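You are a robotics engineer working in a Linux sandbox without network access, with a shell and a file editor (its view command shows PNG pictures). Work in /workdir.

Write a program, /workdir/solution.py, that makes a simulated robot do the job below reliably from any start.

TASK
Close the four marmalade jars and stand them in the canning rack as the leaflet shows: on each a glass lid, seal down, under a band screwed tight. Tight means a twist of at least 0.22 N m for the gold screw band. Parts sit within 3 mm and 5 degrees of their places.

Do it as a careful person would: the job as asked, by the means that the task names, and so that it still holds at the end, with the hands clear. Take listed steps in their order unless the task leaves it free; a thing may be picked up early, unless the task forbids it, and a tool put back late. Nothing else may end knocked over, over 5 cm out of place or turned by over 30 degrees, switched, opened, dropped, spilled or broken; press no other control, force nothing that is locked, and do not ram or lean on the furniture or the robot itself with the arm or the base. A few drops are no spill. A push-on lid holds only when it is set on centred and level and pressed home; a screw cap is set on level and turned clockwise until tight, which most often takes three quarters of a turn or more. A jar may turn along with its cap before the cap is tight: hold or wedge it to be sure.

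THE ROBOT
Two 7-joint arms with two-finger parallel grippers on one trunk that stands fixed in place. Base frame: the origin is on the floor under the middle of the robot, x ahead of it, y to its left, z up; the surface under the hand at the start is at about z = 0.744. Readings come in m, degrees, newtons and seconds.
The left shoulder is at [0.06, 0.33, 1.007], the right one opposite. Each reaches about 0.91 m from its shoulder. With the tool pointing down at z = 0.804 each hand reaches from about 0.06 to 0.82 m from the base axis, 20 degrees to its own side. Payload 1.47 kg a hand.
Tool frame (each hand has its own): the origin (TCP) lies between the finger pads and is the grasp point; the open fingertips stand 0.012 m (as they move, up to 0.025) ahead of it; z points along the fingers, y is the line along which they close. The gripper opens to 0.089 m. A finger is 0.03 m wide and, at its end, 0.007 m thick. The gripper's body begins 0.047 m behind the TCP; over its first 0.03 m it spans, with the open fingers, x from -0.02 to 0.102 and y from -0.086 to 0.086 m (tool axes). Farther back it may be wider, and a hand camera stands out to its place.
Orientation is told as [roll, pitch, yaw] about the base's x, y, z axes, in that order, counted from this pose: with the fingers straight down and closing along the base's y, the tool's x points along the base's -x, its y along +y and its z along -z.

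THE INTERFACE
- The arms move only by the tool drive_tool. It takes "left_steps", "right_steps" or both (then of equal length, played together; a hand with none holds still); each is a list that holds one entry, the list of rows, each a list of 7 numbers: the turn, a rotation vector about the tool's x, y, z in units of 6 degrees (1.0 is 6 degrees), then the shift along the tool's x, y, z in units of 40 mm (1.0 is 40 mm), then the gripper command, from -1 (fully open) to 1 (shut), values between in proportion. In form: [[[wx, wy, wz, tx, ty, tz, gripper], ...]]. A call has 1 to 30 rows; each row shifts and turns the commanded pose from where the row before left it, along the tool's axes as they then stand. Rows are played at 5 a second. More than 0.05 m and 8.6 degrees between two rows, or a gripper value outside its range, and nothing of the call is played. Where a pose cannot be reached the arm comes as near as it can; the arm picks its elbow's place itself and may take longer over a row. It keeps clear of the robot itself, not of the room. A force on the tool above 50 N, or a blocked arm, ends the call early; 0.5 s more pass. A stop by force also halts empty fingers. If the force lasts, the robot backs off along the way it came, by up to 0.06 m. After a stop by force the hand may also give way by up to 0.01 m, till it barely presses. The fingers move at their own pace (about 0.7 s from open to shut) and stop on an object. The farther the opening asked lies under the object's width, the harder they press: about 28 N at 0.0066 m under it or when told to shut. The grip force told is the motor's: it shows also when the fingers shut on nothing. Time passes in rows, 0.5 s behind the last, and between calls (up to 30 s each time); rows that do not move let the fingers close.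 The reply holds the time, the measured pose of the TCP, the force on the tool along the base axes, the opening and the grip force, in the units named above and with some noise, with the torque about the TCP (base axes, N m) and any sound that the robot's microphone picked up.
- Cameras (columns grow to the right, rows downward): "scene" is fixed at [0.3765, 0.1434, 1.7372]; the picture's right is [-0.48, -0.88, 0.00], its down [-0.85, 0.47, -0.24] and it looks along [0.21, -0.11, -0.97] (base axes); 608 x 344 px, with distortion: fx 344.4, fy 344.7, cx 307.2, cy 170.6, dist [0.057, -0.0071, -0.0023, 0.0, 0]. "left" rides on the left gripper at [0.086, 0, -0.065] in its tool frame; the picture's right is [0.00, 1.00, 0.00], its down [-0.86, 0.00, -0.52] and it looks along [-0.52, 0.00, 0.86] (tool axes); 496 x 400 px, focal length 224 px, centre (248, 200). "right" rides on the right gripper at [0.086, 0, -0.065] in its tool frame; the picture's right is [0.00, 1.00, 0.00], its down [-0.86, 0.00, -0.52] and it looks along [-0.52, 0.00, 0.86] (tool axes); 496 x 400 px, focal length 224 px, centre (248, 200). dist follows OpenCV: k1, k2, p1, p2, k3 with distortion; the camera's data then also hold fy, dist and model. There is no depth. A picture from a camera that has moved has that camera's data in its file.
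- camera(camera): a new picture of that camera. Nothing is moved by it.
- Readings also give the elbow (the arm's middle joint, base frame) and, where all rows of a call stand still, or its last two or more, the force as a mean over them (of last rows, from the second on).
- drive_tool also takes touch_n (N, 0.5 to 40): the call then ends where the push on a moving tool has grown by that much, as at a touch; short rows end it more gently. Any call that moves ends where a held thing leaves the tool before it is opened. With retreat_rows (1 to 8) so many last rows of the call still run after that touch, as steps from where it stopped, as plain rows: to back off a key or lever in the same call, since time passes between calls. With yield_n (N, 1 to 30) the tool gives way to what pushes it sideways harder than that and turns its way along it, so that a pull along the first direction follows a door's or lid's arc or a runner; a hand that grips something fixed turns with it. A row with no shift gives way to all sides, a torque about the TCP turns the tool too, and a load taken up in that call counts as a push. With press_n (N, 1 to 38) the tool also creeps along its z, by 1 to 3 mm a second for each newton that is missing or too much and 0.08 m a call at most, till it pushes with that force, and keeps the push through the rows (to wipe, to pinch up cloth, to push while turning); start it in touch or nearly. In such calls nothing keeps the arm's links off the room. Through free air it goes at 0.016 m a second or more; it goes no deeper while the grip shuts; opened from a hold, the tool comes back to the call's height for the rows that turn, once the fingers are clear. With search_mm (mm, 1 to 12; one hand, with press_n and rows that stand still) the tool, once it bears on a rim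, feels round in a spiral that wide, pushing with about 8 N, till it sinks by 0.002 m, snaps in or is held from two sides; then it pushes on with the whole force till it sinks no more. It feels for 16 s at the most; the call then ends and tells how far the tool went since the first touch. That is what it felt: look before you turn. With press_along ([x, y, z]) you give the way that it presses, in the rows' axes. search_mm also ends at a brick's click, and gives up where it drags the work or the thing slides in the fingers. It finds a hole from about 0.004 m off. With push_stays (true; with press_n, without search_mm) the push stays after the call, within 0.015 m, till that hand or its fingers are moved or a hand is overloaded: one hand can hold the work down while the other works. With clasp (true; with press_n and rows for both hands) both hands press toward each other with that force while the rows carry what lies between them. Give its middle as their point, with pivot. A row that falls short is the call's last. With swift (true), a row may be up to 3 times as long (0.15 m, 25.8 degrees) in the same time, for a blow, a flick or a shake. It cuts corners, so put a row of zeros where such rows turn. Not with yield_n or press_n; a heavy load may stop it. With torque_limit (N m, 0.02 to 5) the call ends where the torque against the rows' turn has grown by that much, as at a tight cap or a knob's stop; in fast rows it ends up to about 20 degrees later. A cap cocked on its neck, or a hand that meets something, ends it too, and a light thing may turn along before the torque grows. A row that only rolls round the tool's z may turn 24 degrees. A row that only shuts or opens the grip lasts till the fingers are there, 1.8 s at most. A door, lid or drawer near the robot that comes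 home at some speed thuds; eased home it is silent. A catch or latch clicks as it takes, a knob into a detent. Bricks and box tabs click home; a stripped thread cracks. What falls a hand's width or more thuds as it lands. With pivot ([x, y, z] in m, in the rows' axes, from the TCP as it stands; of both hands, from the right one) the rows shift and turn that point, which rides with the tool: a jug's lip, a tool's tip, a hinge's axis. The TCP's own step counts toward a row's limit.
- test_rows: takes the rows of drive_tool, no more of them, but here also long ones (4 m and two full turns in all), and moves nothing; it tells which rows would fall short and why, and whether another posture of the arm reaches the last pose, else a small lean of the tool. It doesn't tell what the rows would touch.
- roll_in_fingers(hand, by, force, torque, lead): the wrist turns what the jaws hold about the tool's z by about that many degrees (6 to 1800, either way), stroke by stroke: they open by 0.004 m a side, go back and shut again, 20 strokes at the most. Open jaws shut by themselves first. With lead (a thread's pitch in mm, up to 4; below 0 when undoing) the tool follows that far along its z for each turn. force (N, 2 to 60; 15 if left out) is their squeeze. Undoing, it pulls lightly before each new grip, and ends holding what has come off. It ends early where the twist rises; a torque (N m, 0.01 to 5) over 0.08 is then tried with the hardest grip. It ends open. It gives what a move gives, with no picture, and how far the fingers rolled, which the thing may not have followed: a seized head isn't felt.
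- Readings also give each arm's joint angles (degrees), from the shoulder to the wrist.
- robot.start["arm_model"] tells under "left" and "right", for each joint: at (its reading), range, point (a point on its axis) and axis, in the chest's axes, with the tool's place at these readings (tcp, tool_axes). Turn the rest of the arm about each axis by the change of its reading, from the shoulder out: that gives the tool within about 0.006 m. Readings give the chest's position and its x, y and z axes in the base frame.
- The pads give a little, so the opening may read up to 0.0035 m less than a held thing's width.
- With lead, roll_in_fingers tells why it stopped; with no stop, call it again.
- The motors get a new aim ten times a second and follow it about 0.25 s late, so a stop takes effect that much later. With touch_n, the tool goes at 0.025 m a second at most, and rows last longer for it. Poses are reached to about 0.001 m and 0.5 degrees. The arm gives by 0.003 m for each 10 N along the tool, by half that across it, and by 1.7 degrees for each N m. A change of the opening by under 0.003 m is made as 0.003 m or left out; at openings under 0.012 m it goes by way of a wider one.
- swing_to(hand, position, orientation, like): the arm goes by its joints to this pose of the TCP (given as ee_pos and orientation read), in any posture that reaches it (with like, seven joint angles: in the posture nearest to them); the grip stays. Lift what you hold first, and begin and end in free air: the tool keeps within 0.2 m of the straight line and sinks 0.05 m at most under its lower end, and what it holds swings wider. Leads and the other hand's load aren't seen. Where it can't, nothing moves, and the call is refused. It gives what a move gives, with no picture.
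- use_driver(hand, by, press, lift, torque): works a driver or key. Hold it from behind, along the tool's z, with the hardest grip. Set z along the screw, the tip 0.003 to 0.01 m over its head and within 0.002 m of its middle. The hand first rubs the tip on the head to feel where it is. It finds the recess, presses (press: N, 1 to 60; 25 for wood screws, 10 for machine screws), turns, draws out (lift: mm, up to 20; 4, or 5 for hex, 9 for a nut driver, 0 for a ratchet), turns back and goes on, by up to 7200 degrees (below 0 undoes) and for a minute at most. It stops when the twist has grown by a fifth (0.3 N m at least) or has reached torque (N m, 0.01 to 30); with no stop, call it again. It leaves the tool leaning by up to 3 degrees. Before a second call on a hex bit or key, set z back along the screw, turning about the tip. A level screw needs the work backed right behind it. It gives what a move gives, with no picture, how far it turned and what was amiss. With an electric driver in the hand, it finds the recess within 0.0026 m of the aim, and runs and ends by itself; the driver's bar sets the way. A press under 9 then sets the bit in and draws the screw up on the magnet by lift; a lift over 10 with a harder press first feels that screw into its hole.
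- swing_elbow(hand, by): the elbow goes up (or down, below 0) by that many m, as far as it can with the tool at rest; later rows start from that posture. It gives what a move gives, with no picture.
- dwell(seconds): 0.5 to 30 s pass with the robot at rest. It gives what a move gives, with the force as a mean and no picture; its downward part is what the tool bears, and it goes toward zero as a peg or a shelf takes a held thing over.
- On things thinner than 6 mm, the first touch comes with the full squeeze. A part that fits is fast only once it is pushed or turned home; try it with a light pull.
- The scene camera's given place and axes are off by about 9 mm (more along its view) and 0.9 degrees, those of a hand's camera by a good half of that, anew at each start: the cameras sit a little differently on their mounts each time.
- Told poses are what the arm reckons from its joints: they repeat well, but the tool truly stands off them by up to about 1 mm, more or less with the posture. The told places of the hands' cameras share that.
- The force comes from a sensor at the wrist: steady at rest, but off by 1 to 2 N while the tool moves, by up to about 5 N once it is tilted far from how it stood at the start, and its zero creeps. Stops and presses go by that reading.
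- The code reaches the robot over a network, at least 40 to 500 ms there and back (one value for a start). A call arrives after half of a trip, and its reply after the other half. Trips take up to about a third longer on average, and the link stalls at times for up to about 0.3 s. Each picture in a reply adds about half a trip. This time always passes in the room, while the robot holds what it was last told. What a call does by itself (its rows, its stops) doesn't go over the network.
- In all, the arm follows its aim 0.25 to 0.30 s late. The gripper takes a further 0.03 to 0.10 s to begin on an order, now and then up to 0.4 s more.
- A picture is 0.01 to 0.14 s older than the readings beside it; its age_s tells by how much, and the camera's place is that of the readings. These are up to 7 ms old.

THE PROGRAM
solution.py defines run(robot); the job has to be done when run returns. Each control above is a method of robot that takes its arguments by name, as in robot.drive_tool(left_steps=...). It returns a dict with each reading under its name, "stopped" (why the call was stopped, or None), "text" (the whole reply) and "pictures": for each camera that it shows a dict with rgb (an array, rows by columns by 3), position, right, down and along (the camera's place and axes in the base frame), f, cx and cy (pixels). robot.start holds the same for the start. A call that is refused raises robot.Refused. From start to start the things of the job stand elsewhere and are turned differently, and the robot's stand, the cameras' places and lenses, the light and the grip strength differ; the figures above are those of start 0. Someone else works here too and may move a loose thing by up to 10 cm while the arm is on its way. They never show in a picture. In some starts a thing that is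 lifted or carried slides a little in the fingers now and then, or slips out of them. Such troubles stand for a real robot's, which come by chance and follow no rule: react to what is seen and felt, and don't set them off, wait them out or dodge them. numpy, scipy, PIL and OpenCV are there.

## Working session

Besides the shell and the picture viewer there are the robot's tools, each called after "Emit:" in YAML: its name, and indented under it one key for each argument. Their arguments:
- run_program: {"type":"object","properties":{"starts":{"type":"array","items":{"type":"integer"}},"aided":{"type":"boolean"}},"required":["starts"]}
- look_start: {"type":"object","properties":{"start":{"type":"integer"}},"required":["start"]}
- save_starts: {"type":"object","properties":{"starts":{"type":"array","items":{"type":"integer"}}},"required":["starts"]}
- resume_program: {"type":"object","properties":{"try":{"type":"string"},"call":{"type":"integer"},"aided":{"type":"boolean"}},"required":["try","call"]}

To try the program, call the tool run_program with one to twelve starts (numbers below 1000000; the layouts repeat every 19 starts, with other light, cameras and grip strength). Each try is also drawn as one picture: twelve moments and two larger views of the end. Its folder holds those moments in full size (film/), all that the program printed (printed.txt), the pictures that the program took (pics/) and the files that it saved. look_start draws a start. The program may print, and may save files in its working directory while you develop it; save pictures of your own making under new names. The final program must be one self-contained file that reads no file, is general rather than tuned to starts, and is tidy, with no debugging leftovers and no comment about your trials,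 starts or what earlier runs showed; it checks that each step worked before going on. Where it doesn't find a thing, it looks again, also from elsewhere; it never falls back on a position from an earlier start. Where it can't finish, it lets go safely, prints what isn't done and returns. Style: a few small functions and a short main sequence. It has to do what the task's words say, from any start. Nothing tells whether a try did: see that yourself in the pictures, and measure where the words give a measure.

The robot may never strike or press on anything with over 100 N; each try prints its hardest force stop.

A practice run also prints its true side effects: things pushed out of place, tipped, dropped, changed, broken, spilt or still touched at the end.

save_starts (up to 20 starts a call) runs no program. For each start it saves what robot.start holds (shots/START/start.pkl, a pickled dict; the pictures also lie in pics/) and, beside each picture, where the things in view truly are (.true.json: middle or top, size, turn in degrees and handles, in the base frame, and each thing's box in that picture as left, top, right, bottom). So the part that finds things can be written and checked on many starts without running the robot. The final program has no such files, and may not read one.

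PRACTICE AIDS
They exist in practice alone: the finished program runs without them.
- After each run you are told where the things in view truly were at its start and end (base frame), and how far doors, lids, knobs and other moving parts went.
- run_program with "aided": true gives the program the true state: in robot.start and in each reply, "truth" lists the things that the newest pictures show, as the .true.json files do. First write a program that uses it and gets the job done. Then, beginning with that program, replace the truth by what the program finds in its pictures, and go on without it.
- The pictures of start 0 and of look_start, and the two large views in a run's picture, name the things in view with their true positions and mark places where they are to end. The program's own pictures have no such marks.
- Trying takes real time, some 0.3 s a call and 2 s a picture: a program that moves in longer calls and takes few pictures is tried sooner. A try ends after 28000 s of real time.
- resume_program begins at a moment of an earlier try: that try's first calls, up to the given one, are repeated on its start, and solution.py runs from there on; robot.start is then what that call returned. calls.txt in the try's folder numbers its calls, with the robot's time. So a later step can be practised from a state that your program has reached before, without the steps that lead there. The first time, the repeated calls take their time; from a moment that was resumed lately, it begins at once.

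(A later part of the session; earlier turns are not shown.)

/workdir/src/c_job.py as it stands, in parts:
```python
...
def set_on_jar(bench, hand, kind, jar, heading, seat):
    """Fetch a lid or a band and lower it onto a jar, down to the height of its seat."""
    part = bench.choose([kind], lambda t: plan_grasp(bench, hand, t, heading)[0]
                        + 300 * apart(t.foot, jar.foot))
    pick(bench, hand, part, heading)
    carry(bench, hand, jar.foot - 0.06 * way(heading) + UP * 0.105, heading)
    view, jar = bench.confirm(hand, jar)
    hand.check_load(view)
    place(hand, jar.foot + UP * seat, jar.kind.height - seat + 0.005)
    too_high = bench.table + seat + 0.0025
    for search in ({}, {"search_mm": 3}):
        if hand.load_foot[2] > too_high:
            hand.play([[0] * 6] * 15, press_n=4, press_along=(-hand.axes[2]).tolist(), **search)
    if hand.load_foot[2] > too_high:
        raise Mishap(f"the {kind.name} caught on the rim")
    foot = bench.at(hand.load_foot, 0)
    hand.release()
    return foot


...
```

```bash
cd /workdir && sed -i 's/hand.play(\[\[0\] \* 6\] \* 15, press_n=4/hand.play([[0] * 6] * 10, press_n=8/' src/c_job.py && grep -n "press_n=8" src/c_job.py && ./mk z_spy
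```

```text
291:            hand.play([[0] * 6] * 10, press_n=8, press_along=(-hand.axes[2]).tolist(), **search)
```

Emit:
run_program:
  starts: [100,101,102,103,104,105,106,107,108,109,110,111]
  aided: true

```text
start 100: the program ran to its end; ended at 1004 s after 593 calls; force stops 0; side effects: none; picture: runs/028_start100/film.png
truly, at the start (base frame, m): canning rack middle [0.674, -0.013, 0.759], turned -93.0 degrees; marmalade jar middle [0.799, 0.281, 0.772], turned -107.0 degrees; glass jar lid middle [0.512, 0.06, 0.739], turned -86.0 degrees; marmalade jar middle [0.741, 0.165, 0.772], turned -130.0 degrees; glass jar lid middle [0.617, 0.188, 0.739], turned -99.0 degrees; marmalade jar middle [0.699, -0.187, 0.772], turned -91.0 degrees; glass jar lid middle [0.43, 0.076, 0.739], turned -100.0 degrees; marmalade jar middle [0.775, -0.281, 0.772], turned -66.0 degrees; glass jar lid middle [0.505, 0.152, 0.739], turned -96.0 degrees; gold screw band middle [0.455, -0.045, 0.743], turned -108.0 degrees; gold screw band middle [0.607, -0.196, 0.743], turned -70.0 degrees; gold screw band middle [0.594, -0.311, 0.743], turned -105.0 degrees; gold screw band middle [0.522, -0.229, 0.743], turned -83.0 degrees
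truly, at the end (base frame, m): canning rack middle [0.675, -0.013, 0.759], turned -93.0 degrees; marmalade jar middle [0.627, -0.056, 0.776], turned 103.0 degrees; glass jar lid middle [0.72, -0.062, 0.818], turned 107.0 degrees; marmalade jar middle [0.719, -0.062, 0.776], turned 59.0 degrees; glass jar lid middle [0.627, -0.056, 0.818], turned 130.0 degrees; marmalade jar middle [0.723, 0.031, 0.776], turned 173.0 degrees; glass jar lid middle [0.724, 0.03, 0.818], turned 129.0 degrees; marmalade jar middle [0.631, 0.037, 0.776], turned -147.0 degrees; glass jar lid middle [0.631, 0.037, 0.818], turned 138.0 degrees; gold screw band middle [0.723, 0.031, 0.815], turned 19.0 degrees; gold screw band middle [0.631, 0.037, 0.815], turned 77.0 degrees; gold screw band middle [0.627, -0.056, 0.815], turned 29.0 degrees; gold screw band middle [0.719, -0.062, 0.815], turned 36.0 degrees
close_next_jar: the lid is not between the fingers
close_next_jar: the jar slipped out of the fingers
All four jars are closed and stand in the rack.

start 101: the program ran to its end; ended at 885 s after 523 calls; force stops 0; side effects: none; picture: runs/028_start101/film.png
truly, at the start (base frame, m): canning rack middle [0.71, -0.045, 0.775], turned -96.0 degrees; marmalade jar middle [0.757, 0.239, 0.788], turned -112.0 degrees; glass jar lid middle [0.546, 0.013, 0.755], turned -104.0 degrees; marmalade jar middle [0.781, 0.129, 0.788], turned -124.0 degrees; glass jar lid middle [0.7, 0.14, 0.755], turned -102.0 degrees; marmalade jar middle [0.722, -0.223, 0.788], turned -85.0 degrees; glass jar lid middle [0.563, 0.183, 0.755], turned -102.0 degrees; marmalade jar middle [0.696, -0.349, 0.788], turned -75.0 degrees; glass jar lid middle [0.634, 0.179, 0.755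], turned -103.0 degrees; gold screw band middle [0.49, -0.064, 0.759], turned -91.0 degrees; gold screw band middle [0.616, -0.219, 0.759], turned -109.0 degrees; gold screw band middle [0.597, -0.305, 0.759], turned -96.0 degrees; gold screw band middle [0.502, -0.21, 0.759], turned -96.0 degrees
truly, at the end (base frame, m): canning rack middle [0.71, -0.045, 0.775], turned -96.0 degrees; marmalade jar middle [0.668, 0.008, 0.792], turned 77.0 degrees; glass jar lid middle [0.76, -0.003, 0.834], turned 83.0 degrees; marmalade jar middle [0.75, -0.097, 0.792], turned 82.0 degrees; glass jar lid middle [0.75, -0.097, 0.834], turned 118.0 degrees; marmalade jar middle [0.76, -0.004, 0.792], turned 179.0 degrees; glass jar lid middle [0.668, 0.007, 0.834], turned 78.0 degrees; marmalade jar middle [0.657, -0.087, 0.792], turned -164.0 degrees; glass jar lid middle [0.657, -0.086, 0.834], turned 120.0 degrees; gold screw band middle [0.76, -0.004, 0.832], turned 48.0 degrees; gold screw band middle [0.668, 0.008, 0.832], turned 16.0 degrees; gold screw band middle [0.657, -0.087, 0.832], turned 37.0 degrees; gold screw band middle [0.75, -0.097, 0.832], turned 33.0 degrees
All four jars are closed and stand in the rack.

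start 102: the program ran to its end; ended at 878 s after 524 calls; force stops 0; side effects: none; picture: runs/028_start102/film.png
truly, at the start (base frame, m): canning rack middle [0.697, -0.007, 0.766], turned -93.0 degrees; marmalade jar middle [0.858, 0.235, 0.779], turned -106.0 degrees; glass jar lid middle [0.515, 0.027, 0.746], turned -93.0 degrees; marmalade jar middle [0.745, 0.174, 0.779], turned -116.0 degrees; glass jar lid middle [0.632, 0.177, 0.746], turned -84.0 degrees; marmalade jar middle [0.765, -0.2, 0.779], turned -80.0 degrees; glass jar lid middle [0.538, 0.18, 0.746], turned -64.0 degrees; marmalade jar middle [0.793, -0.3, 0.779], turned -62.0 degrees; glass jar lid middle [0.749, 0.272, 0.746], turned -128.0 degrees; gold screw band middle [0.531, -0.051, 0.75], turned -82.0 degrees; gold screw band middle [0.668, -0.194, 0.75], turned -77.0 degrees; gold screw band middle [0.625, -0.307, 0.75], turned -114.0 degrees; gold screw band middle [0.567, -0.18, 0.75], turned -79.0 degrees
truly, at the end (base frame, m): canning rack middle [0.697, -0.007, 0.766], turned -93.0 degrees; marmalade jar middle [0.649, -0.051, 0.783], turned 74.0 degrees; glass jar lid middle [0.742, -0.057, 0.825], turned 92.0 degrees; marmalade jar middle [0.747, 0.039, 0.783], turned 77.0 degrees; glass jar lid middle [0.653, 0.042, 0.825], turned 158.0 degrees; marmalade jar middle [0.742, -0.057, 0.783], turned 178.0 degrees; glass jar lid middle [0.748, 0.039, 0.825], turned 162.0 degrees; marmalade jar middle [0.654, 0.042, 0.783], turned -137.0 degrees; glass jar lid middle [0.649, -0.052, 0.825], turned 97.0 degrees; gold screw band middle [0.742, -0.057, 0.822], turned -6.0 degrees; gold screw band middle [0.654, 0.042, 0.822], turned 77.0 degrees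; gold screw band middle [0.649, -0.051, 0.822], turned 13.0 degrees; gold screw band middle [0.747, 0.039, 0.822], turned 49.0 degrees
All four jars are closed and stand in the rack.

start 103: the program ran to its end; ended at 922 s after 542 calls; force stops 0; side effects: none; picture: runs/028_start103/film.png
truly, at the start (base frame, m): canning rack middle [0.713, -0.091, 0.758], turned -83.0 degrees; marmalade jar middle [0.781, 0.169, 0.77], turned -72.0 degrees; glass jar lid middle [0.5, -0.064, 0.737], turned -67.0 degrees; marmalade jar middle [0.694, 0.103, 0.77], turned -96.0 degrees; glass jar lid middle [0.607, 0.064, 0.737], turned -87.0 degrees; marmalade jar middle [0.786, -0.271, 0.77], turned -69.0 degrees; glass jar lid middle [0.537, 0.027, 0.737], turned -97.0 degrees; marmalade jar middle [0.755, -0.423, 0.77], turned -83.0 degrees; glass jar lid middle [0.497, 0.13, 0.737], turned -104.0 degrees; gold screw band middle [0.543, -0.136, 0.741], turned -83.0 degrees; gold screw band middle [0.704, -0.272, 0.741], turned -79.0 degrees; gold screw band middle [0.628, -0.394, 0.741], turned -91.0 degrees; gold screw band middle [0.458, -0.183, 0.741], turned -95.0 degrees
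truly, at the end (base frame, m): canning rack middle [0.713, -0.091, 0.758], turned -83.0 degrees; marmalade jar middle [0.765, -0.13, 0.774], turned 113.0 degrees; glass jar lid middle [0.755, -0.038, 0.816], turned 157.0 degrees; marmalade jar middle [0.755, -0.038, 0.774], turned 107.0 degrees; glass jar lid middle [0.672, -0.142, 0.816], turned 146.0 degrees; marmalade jar middle [0.662, -0.05, 0.774], turned -167.0 degrees; glass jar lid middle [0.766, -0.13, 0.816], turned 121.0 degrees; marmalade jar middle [0.672, -0.143, 0.774], turned -167.0 degrees; glass jar lid middle [0.662, -0.049, 0.816], turned 118.0 degrees; gold screw band middle [0.765, -0.13, 0.814], turned 92.0 degrees; gold screw band middle [0.662, -0.05, 0.814], turned 42.0 degrees; gold screw band middle [0.672, -0.143, 0.814], turned 32.0 degrees; gold screw band middle [0.755, -0.038, 0.814], turned 37.0 degrees
All four jars are closed and stand in the rack.

start 104: the program ran to its end; ended at 948 s after 554 calls; force stops 0; side effects: none; picture: runs/028_start104/film.png
truly, at the start (base frame, m): canning rack middle [0.69, 0.023, 0.777], turned -96.0 degrees; marmalade jar middle [0.727, 0.338, 0.789], turned -80.0 degrees; glass jar lid middle [0.52, 0.077, 0.756], turned -103.0 degrees; marmalade jar middle [0.774, 0.225, 0.789], turned -125.0 degrees; glass jar lid middle [0.674, 0.193, 0.756], turned -85.0 degrees; marmalade jar middle [0.784, -0.17, 0.789], turned -83.0 degrees; glass jar lid middle [0.55, 0.241, 0.756], turned -121.0 degrees; marmalade jar middle [0.723, -0.268, 0.789], turned -104.0 degrees; glass jar lid middle [0.63, 0.29, 0.756], turned -94.0 degrees; gold screw band middle [0.515, -0.038, 0.76], turned -87.0 degrees; gold screw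 band middle [0.654, -0.156, 0.76], turned -110.0 degrees; gold screw band middle [0.623, -0.282, 0.76], turned -111.0 degrees; gold screw band middle [0.53, -0.165, 0.76], turned -117.0 degrees
truly, at the end (base frame, m): canning rack middle [0.69, 0.023, 0.777], turned -96.0 degrees; marmalade jar middle [0.639, -0.019, 0.793], turned 100.0 degrees; glass jar lid middle [0.741, 0.065, 0.835], turned 91.0 degrees; marmalade jar middle [0.649, 0.076, 0.793], turned 79.0 degrees; glass jar lid middle [0.649, 0.076, 0.835], turned 152.0 degrees; marmalade jar middle [0.732, -0.028, 0.793], turned -179.0 degrees; glass jar lid middle [0.732, -0.028, 0.835], turned 103.0 degrees; marmalade jar middle [0.741, 0.065, 0.793], turned 164.0 degrees; glass jar lid middle [0.639, -0.018, 0.835], turned 135.0 degrees; gold screw band middle [0.732, -0.028, 0.833], turned 99.0 degrees; gold screw band middle [0.649, 0.076, 0.833], turned 39.0 degrees; gold screw band middle [0.639, -0.019, 0.833], turned 19.0 degrees; gold screw band middle [0.741, 0.065, 0.833], turned 16.0 degrees
close_next_jar: the jar is not between the fingers
All four jars are closed and stand in the rack.

start 105: the program ran to its end; ended at 867 s after 519 calls; force stops 0; side effects: none; picture: runs/028_start105/film.png
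truly, at the start (base frame, m): canning rack middle [0.665, -0.023, 0.775], turned -89.0 degrees; marmalade jar middle [0.747, 0.257, 0.788], turned -84.0 degrees; glass jar lid middle [0.493, 0.006, 0.755], turned -79.0 degrees; marmalade jar middle [0.75, 0.149, 0.788], turned -127.0 degrees; glass jar lid middle [0.655, 0.162, 0.755], turned -98.0 degrees; marmalade jar middle [0.715, -0.206, 0.788], turned -80.0 degrees; glass jar lid middle [0.5, 0.083, 0.755], turned -91.0 degrees; marmalade jar middle [0.784, -0.318, 0.788], turned -55.0 degrees; glass jar lid middle [0.557, 0.284, 0.755], turned -109.0 degrees; gold screw band middle [0.467, -0.069, 0.759], turned -97.0 degrees; gold screw band middle [0.623, -0.2, 0.759], turned -87.0 degrees; gold screw band middle [0.611, -0.299, 0.759], turned -65.0 degrees; gold screw band middle [0.539, -0.209, 0.759], turned -94.0 degrees
truly, at the end (base frame, m): canning rack middle [0.665, -0.023, 0.775], turned -89.0 degrees; marmalade jar middle [0.618, 0.024, 0.792], turned 105.0 degrees; glass jar lid middle [0.713, -0.068, 0.834], turned 85.0 degrees; marmalade jar middle [0.712, -0.068, 0.792], turned 43.0 degrees; glass jar lid middle [0.619, 0.024, 0.834], turned 133.0 degrees; marmalade jar middle [0.711, 0.025, 0.792], turned -168.0 degrees; glass jar lid middle [0.711, 0.024, 0.834], turned 141.0 degrees; marmalade jar middle [0.617, -0.071, 0.792], turned -139.0 degrees; glass jar lid middle [0.617, -0.071, 0.834], turned 124.0 degrees; gold screw band middle [0.711, 0.025, 0.832], turned 46.0 degrees; gold screw band middle [0.618, 0.024, 0.832], turned 57.0 degrees; gold screw band middle [0.617, -0.071, 0.832], turned 70.0 degrees; gold screw band middle [0.712, -0.068, 0.832], turned 7.0 degrees
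All four jars are closed and stand in the rack.

start 106: the program ran to its end; ended at 983 s after 523 calls; force stops 0; side effects: none; picture: runs/028_start106/film.png
truly, at the start (base frame, m): canning rack middle [0.694, -0.012, 0.773], turned -97.0 degrees; marmalade jar middle [0.84, 0.271, 0.785], turned -97.0 degrees; glass jar lid middle [0.512, 0.05, 0.752], turned -125.0 degrees; marmalade jar middle [0.731, 0.184, 0.785], turned -77.0 degrees; glass jar lid middle [0.603, 0.175, 0.752], turned -89.0 degrees; marmalade jar middle [0.727, -0.19, 0.785], turned -73.0 degrees; glass jar lid middle [0.517, 0.149, 0.752], turned -111.0 degrees; marmalade jar middle [0.719, -0.305, 0.785], turned -76.0 degrees; glass jar lid middle [0.563, 0.256, 0.752], turned -113.0 degrees; gold screw band middle [0.507, -0.046, 0.756], turned -114.0 degrees; gold screw band middle [0.596, -0.176, 0.756], turned -95.0 degrees; gold screw band middle [0.577, -0.272, 0.756], turned -112.0 degrees; gold screw band middle [0.493, -0.167, 0.756], turned -74.0 degrees
truly, at the end (base frame, m): canning rack middle [0.694, -0.012, 0.773], turned -97.0 degrees; marmalade jar middle [0.642, -0.053, 0.789], turned 84.0 degrees; glass jar lid middle [0.747, 0.03, 0.831], turned 90.0 degrees; marmalade jar middle [0.736, -0.062, 0.789], turned 113.0 degrees; glass jar lid middle [0.653, 0.041, 0.831], turned 145.0 degrees; marmalade jar middle [0.746, 0.03, 0.789], turned -171.0 degrees; glass jar lid middle [0.736, -0.062, 0.831], turned 116.0 degrees; marmalade jar middle [0.653, 0.041, 0.789], turned -162.0 degrees; glass jar lid middle [0.642, -0.053, 0.831], turned 101.0 degrees; gold screw band middle [0.653, 0.041, 0.829], turned 67.0 degrees; gold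 screw band middle [0.736, -0.062, 0.829], turned 37.0 degrees; gold screw band middle [0.642, -0.053, 0.829], turned 12.0 degrees; gold screw band middle [0.746, 0.03, 0.829], turned 57.0 degrees
All four jars are closed and stand in the rack.

start 107: the program ran to its end; ended at 999 s after 667 calls; force stops 0; side effects: none; picture: runs/028_start107/film.png
truly, at the start (base frame, m): canning rack middle [0.682, 0.009, 0.76], turned -95.0 degrees; marmalade jar middle [0.661, 0.32, 0.773], turned -82.0 degrees; glass jar lid middle [0.489, 0.033, 0.74], turned -90.0 degrees; marmalade jar middle [0.722, 0.219, 0.773], turned -78.0 degrees; glass jar lid middle [0.647, 0.198, 0.74], turned -99.0 degrees; marmalade jar middle [0.739, -0.167, 0.773], turned -95.0 degrees; glass jar lid middle [0.49, 0.104, 0.74], turned -86.0 degrees; marmalade jar middle [0.792, -0.262, 0.773], turned -90.0 degrees; glass jar lid middle [0.553, 0.196, 0.74], turned -84.0 degrees; gold screw band middle [0.486, -0.044, 0.744], turned -100.0 degrees; gold screw band middle [0.628, -0.175, 0.744], turned -69.0 degrees; gold screw band middle [0.611, -0.283, 0.744], turned -116.0 degrees; gold screw band middle [0.499, -0.19, 0.744], turned -79.0 degrees
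truly, at the end (base frame, m): canning rack middle [0.682, 0.009, 0.76], turned -95.0 degrees; marmalade jar middle [0.661, 0.32, 0.773], turned -82.0 degrees; glass jar lid middle [0.351, 0.056, 0.74], turned -79.0 degrees; marmalade jar middle [0.722, 0.219, 0.773], turned -78.0 degrees; glass jar lid middle [0.647, 0.198, 0.74], turned -99.0 degrees; marmalade jar middle [0.312, 0.021, 0.773], turned -48.0 degrees; glass jar lid middle [0.49, 0.104, 0.74], turned -86.0 degrees; marmalade jar middle [0.792, -0.262, 0.773], turned -90.0 degrees; glass jar lid middle [0.553, 0.196, 0.74], turned -84.0 degrees; gold screw band middle [0.486, -0.044, 0.744], turned -100.0 degrees; gold screw band middle [0.628, -0.175, 0.744], turned -69.0 degrees; gold screw band middle [0.611, -0.283, 0.744], turned -116.0 degrees; gold screw band middle [0.499, -0.19, 0.744], turned -79.0 degrees
close_next_jar: the lid slipped out of the fingers
close_next_jar: the jar does not stand where it should
close_next_jar: the jar slipped out of the fingers
close_next_jar: the jar does not stand where it should
close_next_jar: the jar does not stand where it should
close_next_jar: the jar does not stand where it should
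close_next_jar: the jar does not stand where it should
Not done: 4 of the four jars are not closed and in the rack.

start 108: the program ran to its end; ended at 1077 s after 578 calls; force stops 0; side effects: none; picture: runs/028_start108/film.png
truly, at the start (base frame, m): canning rack middle [0.697, -0.041, 0.766], turned -91.0 degrees; marmalade jar middle [0.711, 0.252, 0.779], turned -139.0 degrees; glass jar lid middle [0.544, 0.026, 0.746], turned -108.0 degrees; marmalade jar middle [0.733, 0.133, 0.779], turned -94.0 degrees; glass jar lid middle [0.629, 0.165, 0.746], turned -81.0 degrees; marmalade jar middle [0.685, -0.212, 0.779], turned -72.0 degrees; glass jar lid middle [0.461, 0.118, 0.746], turned -84.0 degrees; marmalade jar middle [0.688, -0.334, 0.779], turned -101.0 degrees; glass jar lid middle [0.558, 0.223, 0.746], turned -87.0 degrees; gold screw band middle [0.465, -0.031, 0.75], turned -97.0 degrees; gold screw band middle [0.598, -0.207, 0.75], turned -88.0 degrees; gold screw band middle [0.509, -0.303, 0.75], turned -62.0 degrees; gold screw band middle [0.485, -0.173, 0.75], turned -126.0 degrees
truly, at the end (base frame, m): canning rack middle [0.697, -0.041, 0.766], turned -91.0 degrees; marmalade jar middle [0.652, 0.008, 0.783], turned 55.0 degrees; glass jar lid middle [0.649, -0.086, 0.825], turned 88.0 degrees; marmalade jar middle [0.742, -0.088, 0.783], turned 100.0 degrees; glass jar lid middle [0.653, 0.008, 0.825], turned 152.0 degrees; marmalade jar middle [0.745, 0.005, 0.783], turned 172.0 degrees; glass jar lid middle [0.745, 0.006, 0.825], turned 151.0 degrees; marmalade jar middle [0.648, -0.086, 0.783], turned -180.0 degrees; glass jar lid middle [0.742, -0.089, 0.825], turned 133.0 degrees; gold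 screw band middle [0.745, 0.005, 0.823], turned 43.0 degrees; gold screw band middle [0.652, 0.008, 0.823], turned 57.0 degrees; gold screw band middle [0.648, -0.086, 0.823], turned 70.0 degrees; gold screw band middle [0.742, -0.088, 0.823], turned 4.0 degrees
close_next_jar: it found no way there; nothing moved
All four jars are closed and stand in the rack.

start 109: the program ran to its end; ended at 1079 s after 650 calls; force stops 0; side effects: none; picture: runs/028_start109/film.png
truly, at the start (base frame, m): canning rack middle [0.724, -0.065, 0.767], turned -82.0 degrees; marmalade jar middle [0.73, 0.243, 0.78], turned -79.0 degrees; glass jar lid middle [0.544, -0.002, 0.747], turned -70.0 degrees; marmalade jar middle [0.829, 0.117, 0.78], turned -106.0 degrees; glass jar lid middle [0.731, 0.113, 0.747], turned -83.0 degrees; marmalade jar middle [0.734, -0.255, 0.78], turned -91.0 degrees; glass jar lid middle [0.459, 0.021, 0.747], turned -64.0 degrees; marmalade jar middle [0.757, -0.374, 0.78], turned -90.0 degrees; glass jar lid middle [0.537, 0.194, 0.747], turned -96.0 degrees; gold screw band middle [0.523, -0.118, 0.751], turned -60.0 degrees; gold screw band middle [0.628, -0.245, 0.751], turned -75.0 degrees; gold screw band middle [0.518, -0.301, 0.751], turned -78.0 degrees; gold screw band middle [0.541, -0.201, 0.751], turned -87.0 degrees
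truly, at the end (base frame, m): canning rack middle [0.724, -0.065, 0.767], turned -82.0 degrees; marmalade jar middle [0.765, -0.014, 0.784], turned 112.0 degrees; glass jar lid middle [0.765, -0.014, 0.826], turned 149.0 degrees; marmalade jar middle [0.673, -0.025, 0.784], turned 92.0 degrees; glass jar lid middle [0.684, -0.116, 0.826], turned 120.0 degrees; marmalade jar middle [0.778, -0.105, 0.784], turned -148.0 degrees; glass jar lid middle [0.778, -0.105, 0.826], turned -142.0 degrees; marmalade jar middle [0.684, -0.117, 0.784], turned 172.0 degrees; glass jar lid middle [0.673, -0.024, 0.826], turned 129.0 degrees; gold screw band middle [0.765, -0.014, 0.824], turned 69.0 degrees; gold screw band middle [0.684, -0.117, 0.824], turned 42.0 degrees; gold screw band middle [0.673, -0.025, 0.824], turned 54.0 degrees; gold screw band middle [0.778, -0.105, 0.824], turned 79.0 degrees
close_next_jar: the closed jar slipped out of the fingers
All four jars are closed and stand in the rack.

start 110: the program ran to its end; ended at 1037 s after 524 calls; force stops 0; side effects: none; picture: runs/028_start110/film.png
truly, at the start (base frame, m): canning rack middle [0.686, -0.009, 0.762], turned -88.0 degrees; marmalade jar middle [0.721, 0.265, 0.775], turned -98.0 degrees; glass jar lid middle [0.518, 0.012, 0.742], turned -105.0 degrees; marmalade jar middle [0.746, 0.172, 0.775], turned -93.0 degrees; glass jar lid middle [0.653, 0.157, 0.742], turned -74.0 degrees; marmalade jar middle [0.766, -0.181, 0.775], turned -71.0 degrees; glass jar lid middle [0.529, 0.193, 0.742], turned -103.0 degrees; marmalade jar middle [0.809, -0.315, 0.775], turned -44.0 degrees; glass jar lid middle [0.597, 0.277, 0.742], turned -85.0 degrees; gold screw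 band middle [0.515, -0.074, 0.746], turned -93.0 degrees; gold screw band middle [0.668, -0.191, 0.746], turned -92.0 degrees; gold screw band middle [0.549, -0.24, 0.746], turned -54.0 degrees; gold screw band middle [0.533, -0.152, 0.746], turned -85.0 degrees
truly, at the end (base frame, m): canning rack middle [0.686, -0.009, 0.762], turned -88.0 degrees; marmalade jar middle [0.734, -0.054, 0.779], turned 82.0 degrees; glass jar lid middle [0.638, 0.037, 0.821], turned 65.0 degrees; marmalade jar middle [0.731, 0.039, 0.779], turned 130.0 degrees; glass jar lid middle [0.733, -0.054, 0.821], turned 152.0 degrees; marmalade jar middle [0.638, 0.036, 0.779], turned -170.0 degrees; glass jar lid middle [0.732, 0.039, 0.821], turned 124.0 degrees; marmalade jar middle [0.641, -0.058, 0.779], turned -136.0 degrees; glass jar lid middle [0.641, -0.057, 0.821], turned 144.0 degrees; gold screw band middle [0.638, 0.036, 0.819], turned 89.0 degrees; gold screw band middle [0.641, -0.058, 0.819], turned 44.0 degrees; gold screw band middle [0.734, -0.054, 0.819], turned 66.0 degrees; gold screw band middle [0.731, 0.039, 0.819], turned 45.0 degrees
All four jars are closed and stand in the rack.

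start 111: the program ran to its end; ended at 891 s after 519 calls; force stops 0; side effects: none; picture: runs/028_start111/film.png
truly, at the start (base frame, m): canning rack middle [0.68, -0.015, 0.764], turned -90.0 degrees; marmalade jar middle [0.695, 0.289, 0.777], turned -96.0 degrees; glass jar lid middle [0.478, 0.045, 0.744], turned -106.0 degrees; marmalade jar middle [0.707, 0.196, 0.777], turned -115.0 degrees; glass jar lid middle [0.606, 0.152, 0.744], turned -75.0 degrees; marmalade jar middle [0.747, -0.182, 0.777], turned -78.0 degrees; glass jar lid middle [0.52, 0.152, 0.744], turned -99.0 degrees; marmalade jar middle [0.803, -0.277, 0.777], turned -92.0 degrees; glass jar lid middle [0.526, 0.266, 0.744], turned -89.0 degrees; gold screw band middle [0.501, -0.034, 0.748], turned -89.0 degrees; gold screw band middle [0.625, -0.19, 0.748], turned -111.0 degrees; gold screw band middle [0.598, -0.275, 0.748], turned -88.0 degrees; gold screw band middle [0.496, -0.188, 0.748], turned -52.0 degrees
truly, at the end (base frame, m): canning rack middle [0.68, -0.015, 0.764], turned -90.0 degrees; marmalade jar middle [0.634, 0.033, 0.781], turned 91.0 degrees; glass jar lid middle [0.728, 0.032, 0.823], turned 123.0 degrees; marmalade jar middle [0.728, 0.033, 0.781], turned 105.0 degrees; glass jar lid middle [0.633, 0.033, 0.823], turned 158.0 degrees; marmalade jar middle [0.727, -0.06, 0.781], turned 179.0 degrees; glass jar lid middle [0.727, -0.06, 0.823], turned 141.0 degrees; marmalade jar middle [0.633, -0.061, 0.781], turned 178.0 degrees; glass jar lid middle [0.633, -0.061, 0.823], turned 133.0 degrees; gold screw band middle [0.634, 0.033, 0.821], turned 107.0 degrees; gold screw band middle [0.727, -0.06, 0.821], turned 19.0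 degrees; gold screw band middle [0.633, -0.061, 0.821], turned 48.0 degrees; gold screw band middle [0.728, 0.033, 0.821], turned 79.0 degrees
All four jars are closed and stand in the rack.
```

```bash
cd /workdir && ./S 028 | cut -c1-190 | head -60
```

```text
== 028_start100 ey 0.38 {'jar': (-0.5, 0.6), 'lid': (0.0, 0.9), 'band': (-0.8, -0.1), 'clos': (0.7, 21.8)}
    225 close_next_jar: the lid is not between the fingers | l 368.6 put_on_lid.set_on_jar.pick.take [0.5053, 0.1522, 0.7584] [-0.1, 0.0, 83.6]
    516 close_next_jar: the jar slipped out of the fingers | l 778.0 fetch_jar.set_on_work_spot.carry [0.6945, 0.2183, 0.815] [-0.1, 29.8, 166.5]
== 028_start101 ey 0.37 {'jar': (0.0, 0.6), 'lid': (0.1, 0.4), 'band': (-0.6, 0.7), 'clos': (-0.5, -0.0)}
== 028_start102 ey 0.32 {'jar': (0.1, 6.9), 'lid': (-0.1, 0.0), 'band': (-0.2, 0.1), 'clos': (-0.5, 0.3)}
== 028_start103 ey 0.35 {'jar': (0.0, 0.6), 'lid': (0.1, 1.2), 'band': (-0.2, 5.2), 'clos': (-0.1, 1.1)}
== 028_start104 ey 0.44 {'jar': (-1.3, 0.2), 'lid': (-0.2, 0.3), 'band': (-1.0, -0.2), 'clos': (-0.2, 0.8)}
    202 close_next_jar: the jar is not between the fingers | r 321.2 fetch_jar.pick.take [0.7777, -0.1713, 0.8156] [0.0, 30.0, -167.5]
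== 028_start105 ey 0.46 {'jar': (-0.2, 0.5), 'lid': (-0.3, 1.1), 'band': (-0.4, -0.0), 'clos': (-0.3, 0.3)}
== 028_start106 ey 0.45 {'jar': (-0.3, 0.4), 'lid': (0.3, 1.2), 'band': (-0.6, 3.7), 'clos': (-0.4, 1.3)}
== 028_start107 ey 0.35 {'jar': (-0.4, 3.2)}
    97 l 176.9 put_on_lid.set_on_jar.carry [0.3739, 0.0609, 0.8643] ['heard: thud']
    98 close_next_jar: the lid slipped out of the fingers | l 176.9 put_on_lid.set_on_jar.carry [0.3739, 0.0609, 0.8643] [-0.1, 0.0, 89.8]
    218 close_next_jar: the jar does not stand where it should | r 340.4 fetch_jar.set_on_work_spot.rest [0.5003, -0.3012, 0.9316] [-0.1, -0.3, -180.0]
    276 close_next_jar: the jar slipped out of the fingers | r 414.4 fetch_jar.set_on_work_spot.carry [0.3092, 0.0158, 0.8291] [0.2, 30.2, -125.5]
    387 close_next_jar: the jar does not stand where it should | r 560.5 fetch_jar.set_on_work_spot.rest [0.4998, -0.3, 0.9312] [-0.3, 0.0, -179.9]
    497 close_next_jar: the jar does not stand where it should | r 704.0 fetch_jar.set_on_work_spot.rest [0.5, -0.3005, 0.9316] [0.1, 0.1, 180.0]
    607 close_next_jar: the jar does not stand where it should | r 848.0 fetch_jar.set_on_work_spot.rest [0.4999, -0.2994, 0.9306] [-0.1, 0.1, -179.9]
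    717 close_next_jar: the jar does not stand where it should | r 995.2 fetch_jar.set_on_work_spot.rest [0.5, -0.2991, 0.9312] [0.1, 0.0, -179.9]
    722 Not done: 4 of the four jars are not closed and in the rack. | l 999.3 back_off.rest [0.5003, 0.3001, 0.9315] [0.0, 0.1, 180.0]
== 028_start108 ey 0.34 {'jar': (-0.4, 0.2), 'lid': (-0.0, 0.8), 'band': (-0.5, 1.6), 'clos': (0.2, 1.7)}
    52 close_next_jar: it found no way there; nothing moved | r 111.6 fetch_jar.survey [0.4446, -0.12, 0.9579] [0.2, 30.3, -151.3]
== 028_start109 ey 0.36 {'jar': (-0.2, 1.6), 'lid': (-0.1, 0.3), 'band': (-0.2, 0.3), 'clos': (0.1, 0.8)}
    312 close_next_jar: the closed jar slipped out of the fingers | r 481.6 stand_in_rack.carry [0.5123, -0.1802, 0.8512] [-0.2, 29.8, -127.0]
== 028_start110 ey 0.31 {'jar': (-0.4, 0.1), 'lid': (-0.1, 0.1), 'band': (-0.1, 0.1), 'clos': (-0.2, 1.3)}
== 028_start111 ey 0.45 {'jar': (-0.4, 0.1), 'lid': (-0.2, 1.0), 'band': (-0.5, 4.4), 'clos': (0.5, 1.0)}
```

```bash
cd /workdir && for r in 104 105 106 111; do grep -n -E "^l .* ey 0.(39|4)" runs/028_start$r/log.txt | sed -E 's/ F .* ey / ey /' | cut -c1-170 | head -3; done; echo; ./L 028_start108 51,55 300 | sed -E 's/ F .* w / w /'; n=$(grep -n -E "^l .* ey 0.(39|4)" runs/028_start105/log.txt | head -1 | cut -d: -f1); sed -n "$((n-16)),$((n))p" runs/028_start105/log.txt | grep -E "pick.move|carry|lower " | sed -E 's/ F .* ey / ey /' | cut -c1-160
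```

```text
252:l 401.3 put_on_lid.set_on_jar.pick.move [0.5514, 0.2409, 0.8841] [0.2, 0.1, 94.6] ey 0.43 [126, -31, -108, 116, -34, 60, -51]  
253:l 402.2 put_on_lid.set_on_jar.pick.confirm [0.5511, 0.2411, 0.8837] [0.2, 0.1, 94.6] ey 0.43 [126, -31, -108, 116, -34, 60, -51]  
255:l 404.0 put_on_lid.set_on_jar.pick.reach_down.lower.line_up.move [0.5515, 0.241, 0.7996] [0.1, 0.0, 94.7] ey 0.44 [134, -38, -119, 118, -44, 50, -45]  
491:l 718.3 put_on_lid.set_on_jar.pick.move [0.556, 0.2832, 0.8818] [0.2, 0.0, 84.6] ey 0.45 [120, -31, -107, 116, -35, 59, -65]  
492:l 719.1 put_on_lid.set_on_jar.pick.confirm [0.5559, 0.2835, 0.8816] [0.2, 0.0, 84.7] ey 0.45 [120, -31, -107, 116, -35, 59, -65]  
494:l 720.6 put_on_lid.set_on_jar.pick.reach_down.lower.line_up.move [0.5557, 0.2831, 0.7972] [-0.3, 0.0, 84.6] ey 0.46 [128, -38, -119, 119, -45, 50, -59]  
222:l 388.1 put_on_lid.set_on_jar.pick.move [0.5174, 0.1495, 0.8783] [-0.1, -0.2, 83.4] ey 0.41 [135, -30, -107, 118, -34, 58, -50]  
223:l 389.1 put_on_lid.set_on_jar.pick.confirm [0.5174, 0.1497, 0.8782] [0.0, -0.2, 83.4] ey 0.41 [135, -30, -107, 118, -34, 58, -50]  
225:l 391.4 put_on_lid.set_on_jar.pick.reach_down.lower.line_up.move [0.5162, 0.1483, 0.794] [0.0, -0.2, 83.5] ey 0.41 [145, -37, -120, 121, -44, 49, -44]  
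492:l 742.8 put_on_lid.set_on_jar.pick.move [0.5265, 0.2672, 0.8709] [0.0, -0.2, 97.4] ey 0.43 [118, -24, -106, 124, -30, 54, -53]  
493:l 743.6 put_on_lid.set_on_jar.pick.confirm [0.5264, 0.2673, 0.871] [0.0, -0.2, 97.5] ey 0.43 [118, -24, -106, 124, -30, 54, -53]  
495:l 745.4 put_on_lid.set_on_jar.pick.reach_down.lower.line_up.move [0.5265, 0.2666, 0.7864] [0.1, -0.2, 97.5] ey 0.44 [129, -34, -120, 125, -43, 45, -45]  

LOOK 15 fetch_jar.survey ('band', [0.485, -0.173, 0.75], -126.0, 0)
PRINT close_next_jar: it found no way there; nothing moved
r 114.7 back_off.release.set_fingers [0.4446, -0.12, 0.9579] [0.2, 30.3, -151.3] w 0.089 [58, -25, -31, 152, -31, 22, 23]  
r 117.2 back_off.rest [0.5002, -0.3, 0.9386] [0.1, 0.3, 179.8] w 0.089 [106, 15, -106, 126, 17, 59, -9]  
l 118.3 back_off.release.set_fingers [0.5002, 0.3, 0.9443] [-0.1, 0.0, 180.0] w 0.089 [107, 15, -107, 125, 16, 61, -9]  
r 695.9 fetch_jar.set_on_work_spot.carry [0.3507, -0.0044, 0.8311] [0.1, 30.0, -131.5] ey -0.33 [144, -10, -109, 147, -90, 2, 74]  
r 701.4 fetch_jar.set_on_work_spot.place.lower [0.3512, -0.0038, 0.8136] [0.1, 30.0, -131.5] ey -0.35 [148, -19, -111, 145, -103, 9, 83] stopped in row 7 (right
l 718.3 put_on_lid.set_on_jar.pick.move [0.556, 0.2832, 0.8818] [0.2, 0.0, 84.6] ey 0.45 [120, -31, -107, 116, -35, 59, -65]  
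```

```bash
cd /workdir && ls && wc -l src/*.py && cat mk && cat S
```

```text
L
S
aided.py
cal.pkl
chk.py
data.py
fk.py
mk
mkexp
mont.py
old
pics
runs
shots
shots.py
solution.py
src
src_v1
start0
swivel.py
t1.py
t10.py
t2.py
t3.py
t4.py
t5.py
t6.py
t7.py
t8.py
t9.py
v
vis0.py
  250 src/a_vision.py
  184 src/b_hand.py
  493 src/c_job.py
    4 src/x_cal.py
   16 src/x_exp.py
   25 src/x_fall.py
    9 src/x_loose.py
   27 src/x_twist.py
   42 src/z_spy.py
 1050 total
#!/bin/sh
cd /workdir; cat src/a_vision.py src/b_hand.py src/c_job.py > solution.py
for f in "$@"; do cat src/$f.py >> solution.py; done
python3 -c "import solution"
#!/usr/bin/env python3
import sys,glob,re,numpy as np
for r in [g for a in sys.argv[1:] for g in sorted(glob.glob(f'/workdir/runs/{a}*'))]:
    L=open(r+'/log.txt').read().split('\n'); print('==',r[14:],end=' ')
    ey=[float(m.group(1)) for l in L if l[:2]=='l ' and (m:=re.search(r' ey (\S+)',l))]
    pl={}
    for l in L:
        if m:=re.match(r"PLACE \('(.*?)', np.float64\((.*?)\)",l): pl.setdefault(m.group(1),[]).append(float(m.group(2)))
    print('ey',max(ey),{k[:4]:(min(v),max(v)) for k,v in pl.items()})
    n=0
    for i,l in enumerate(L):
        if "['hardest" in l: continue
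        if 'leant' in l:
            n+=1
            if n>2: continue
        if 'since the first' in l: print('   ',i+1,'search',l[-30:]); continue
        if (l.startswith('PRINT') and 'All four' not in l) or 'Error' in l:
            p=[x for x in L[:i] if x[:2] in('l ','r ')][-1]; print('   ',i+1,l[6:120],'|',p[:110].split(' F ')[0])
        elif l[:2] in('l ','r ') and l.endswith("']"): print('   ',i+1,l[:60],l[l.index("['"):][:200])
        elif l.startswith('SIGHT') and 'None' in l[:32]: print('   ',i+1,l[:50])
```

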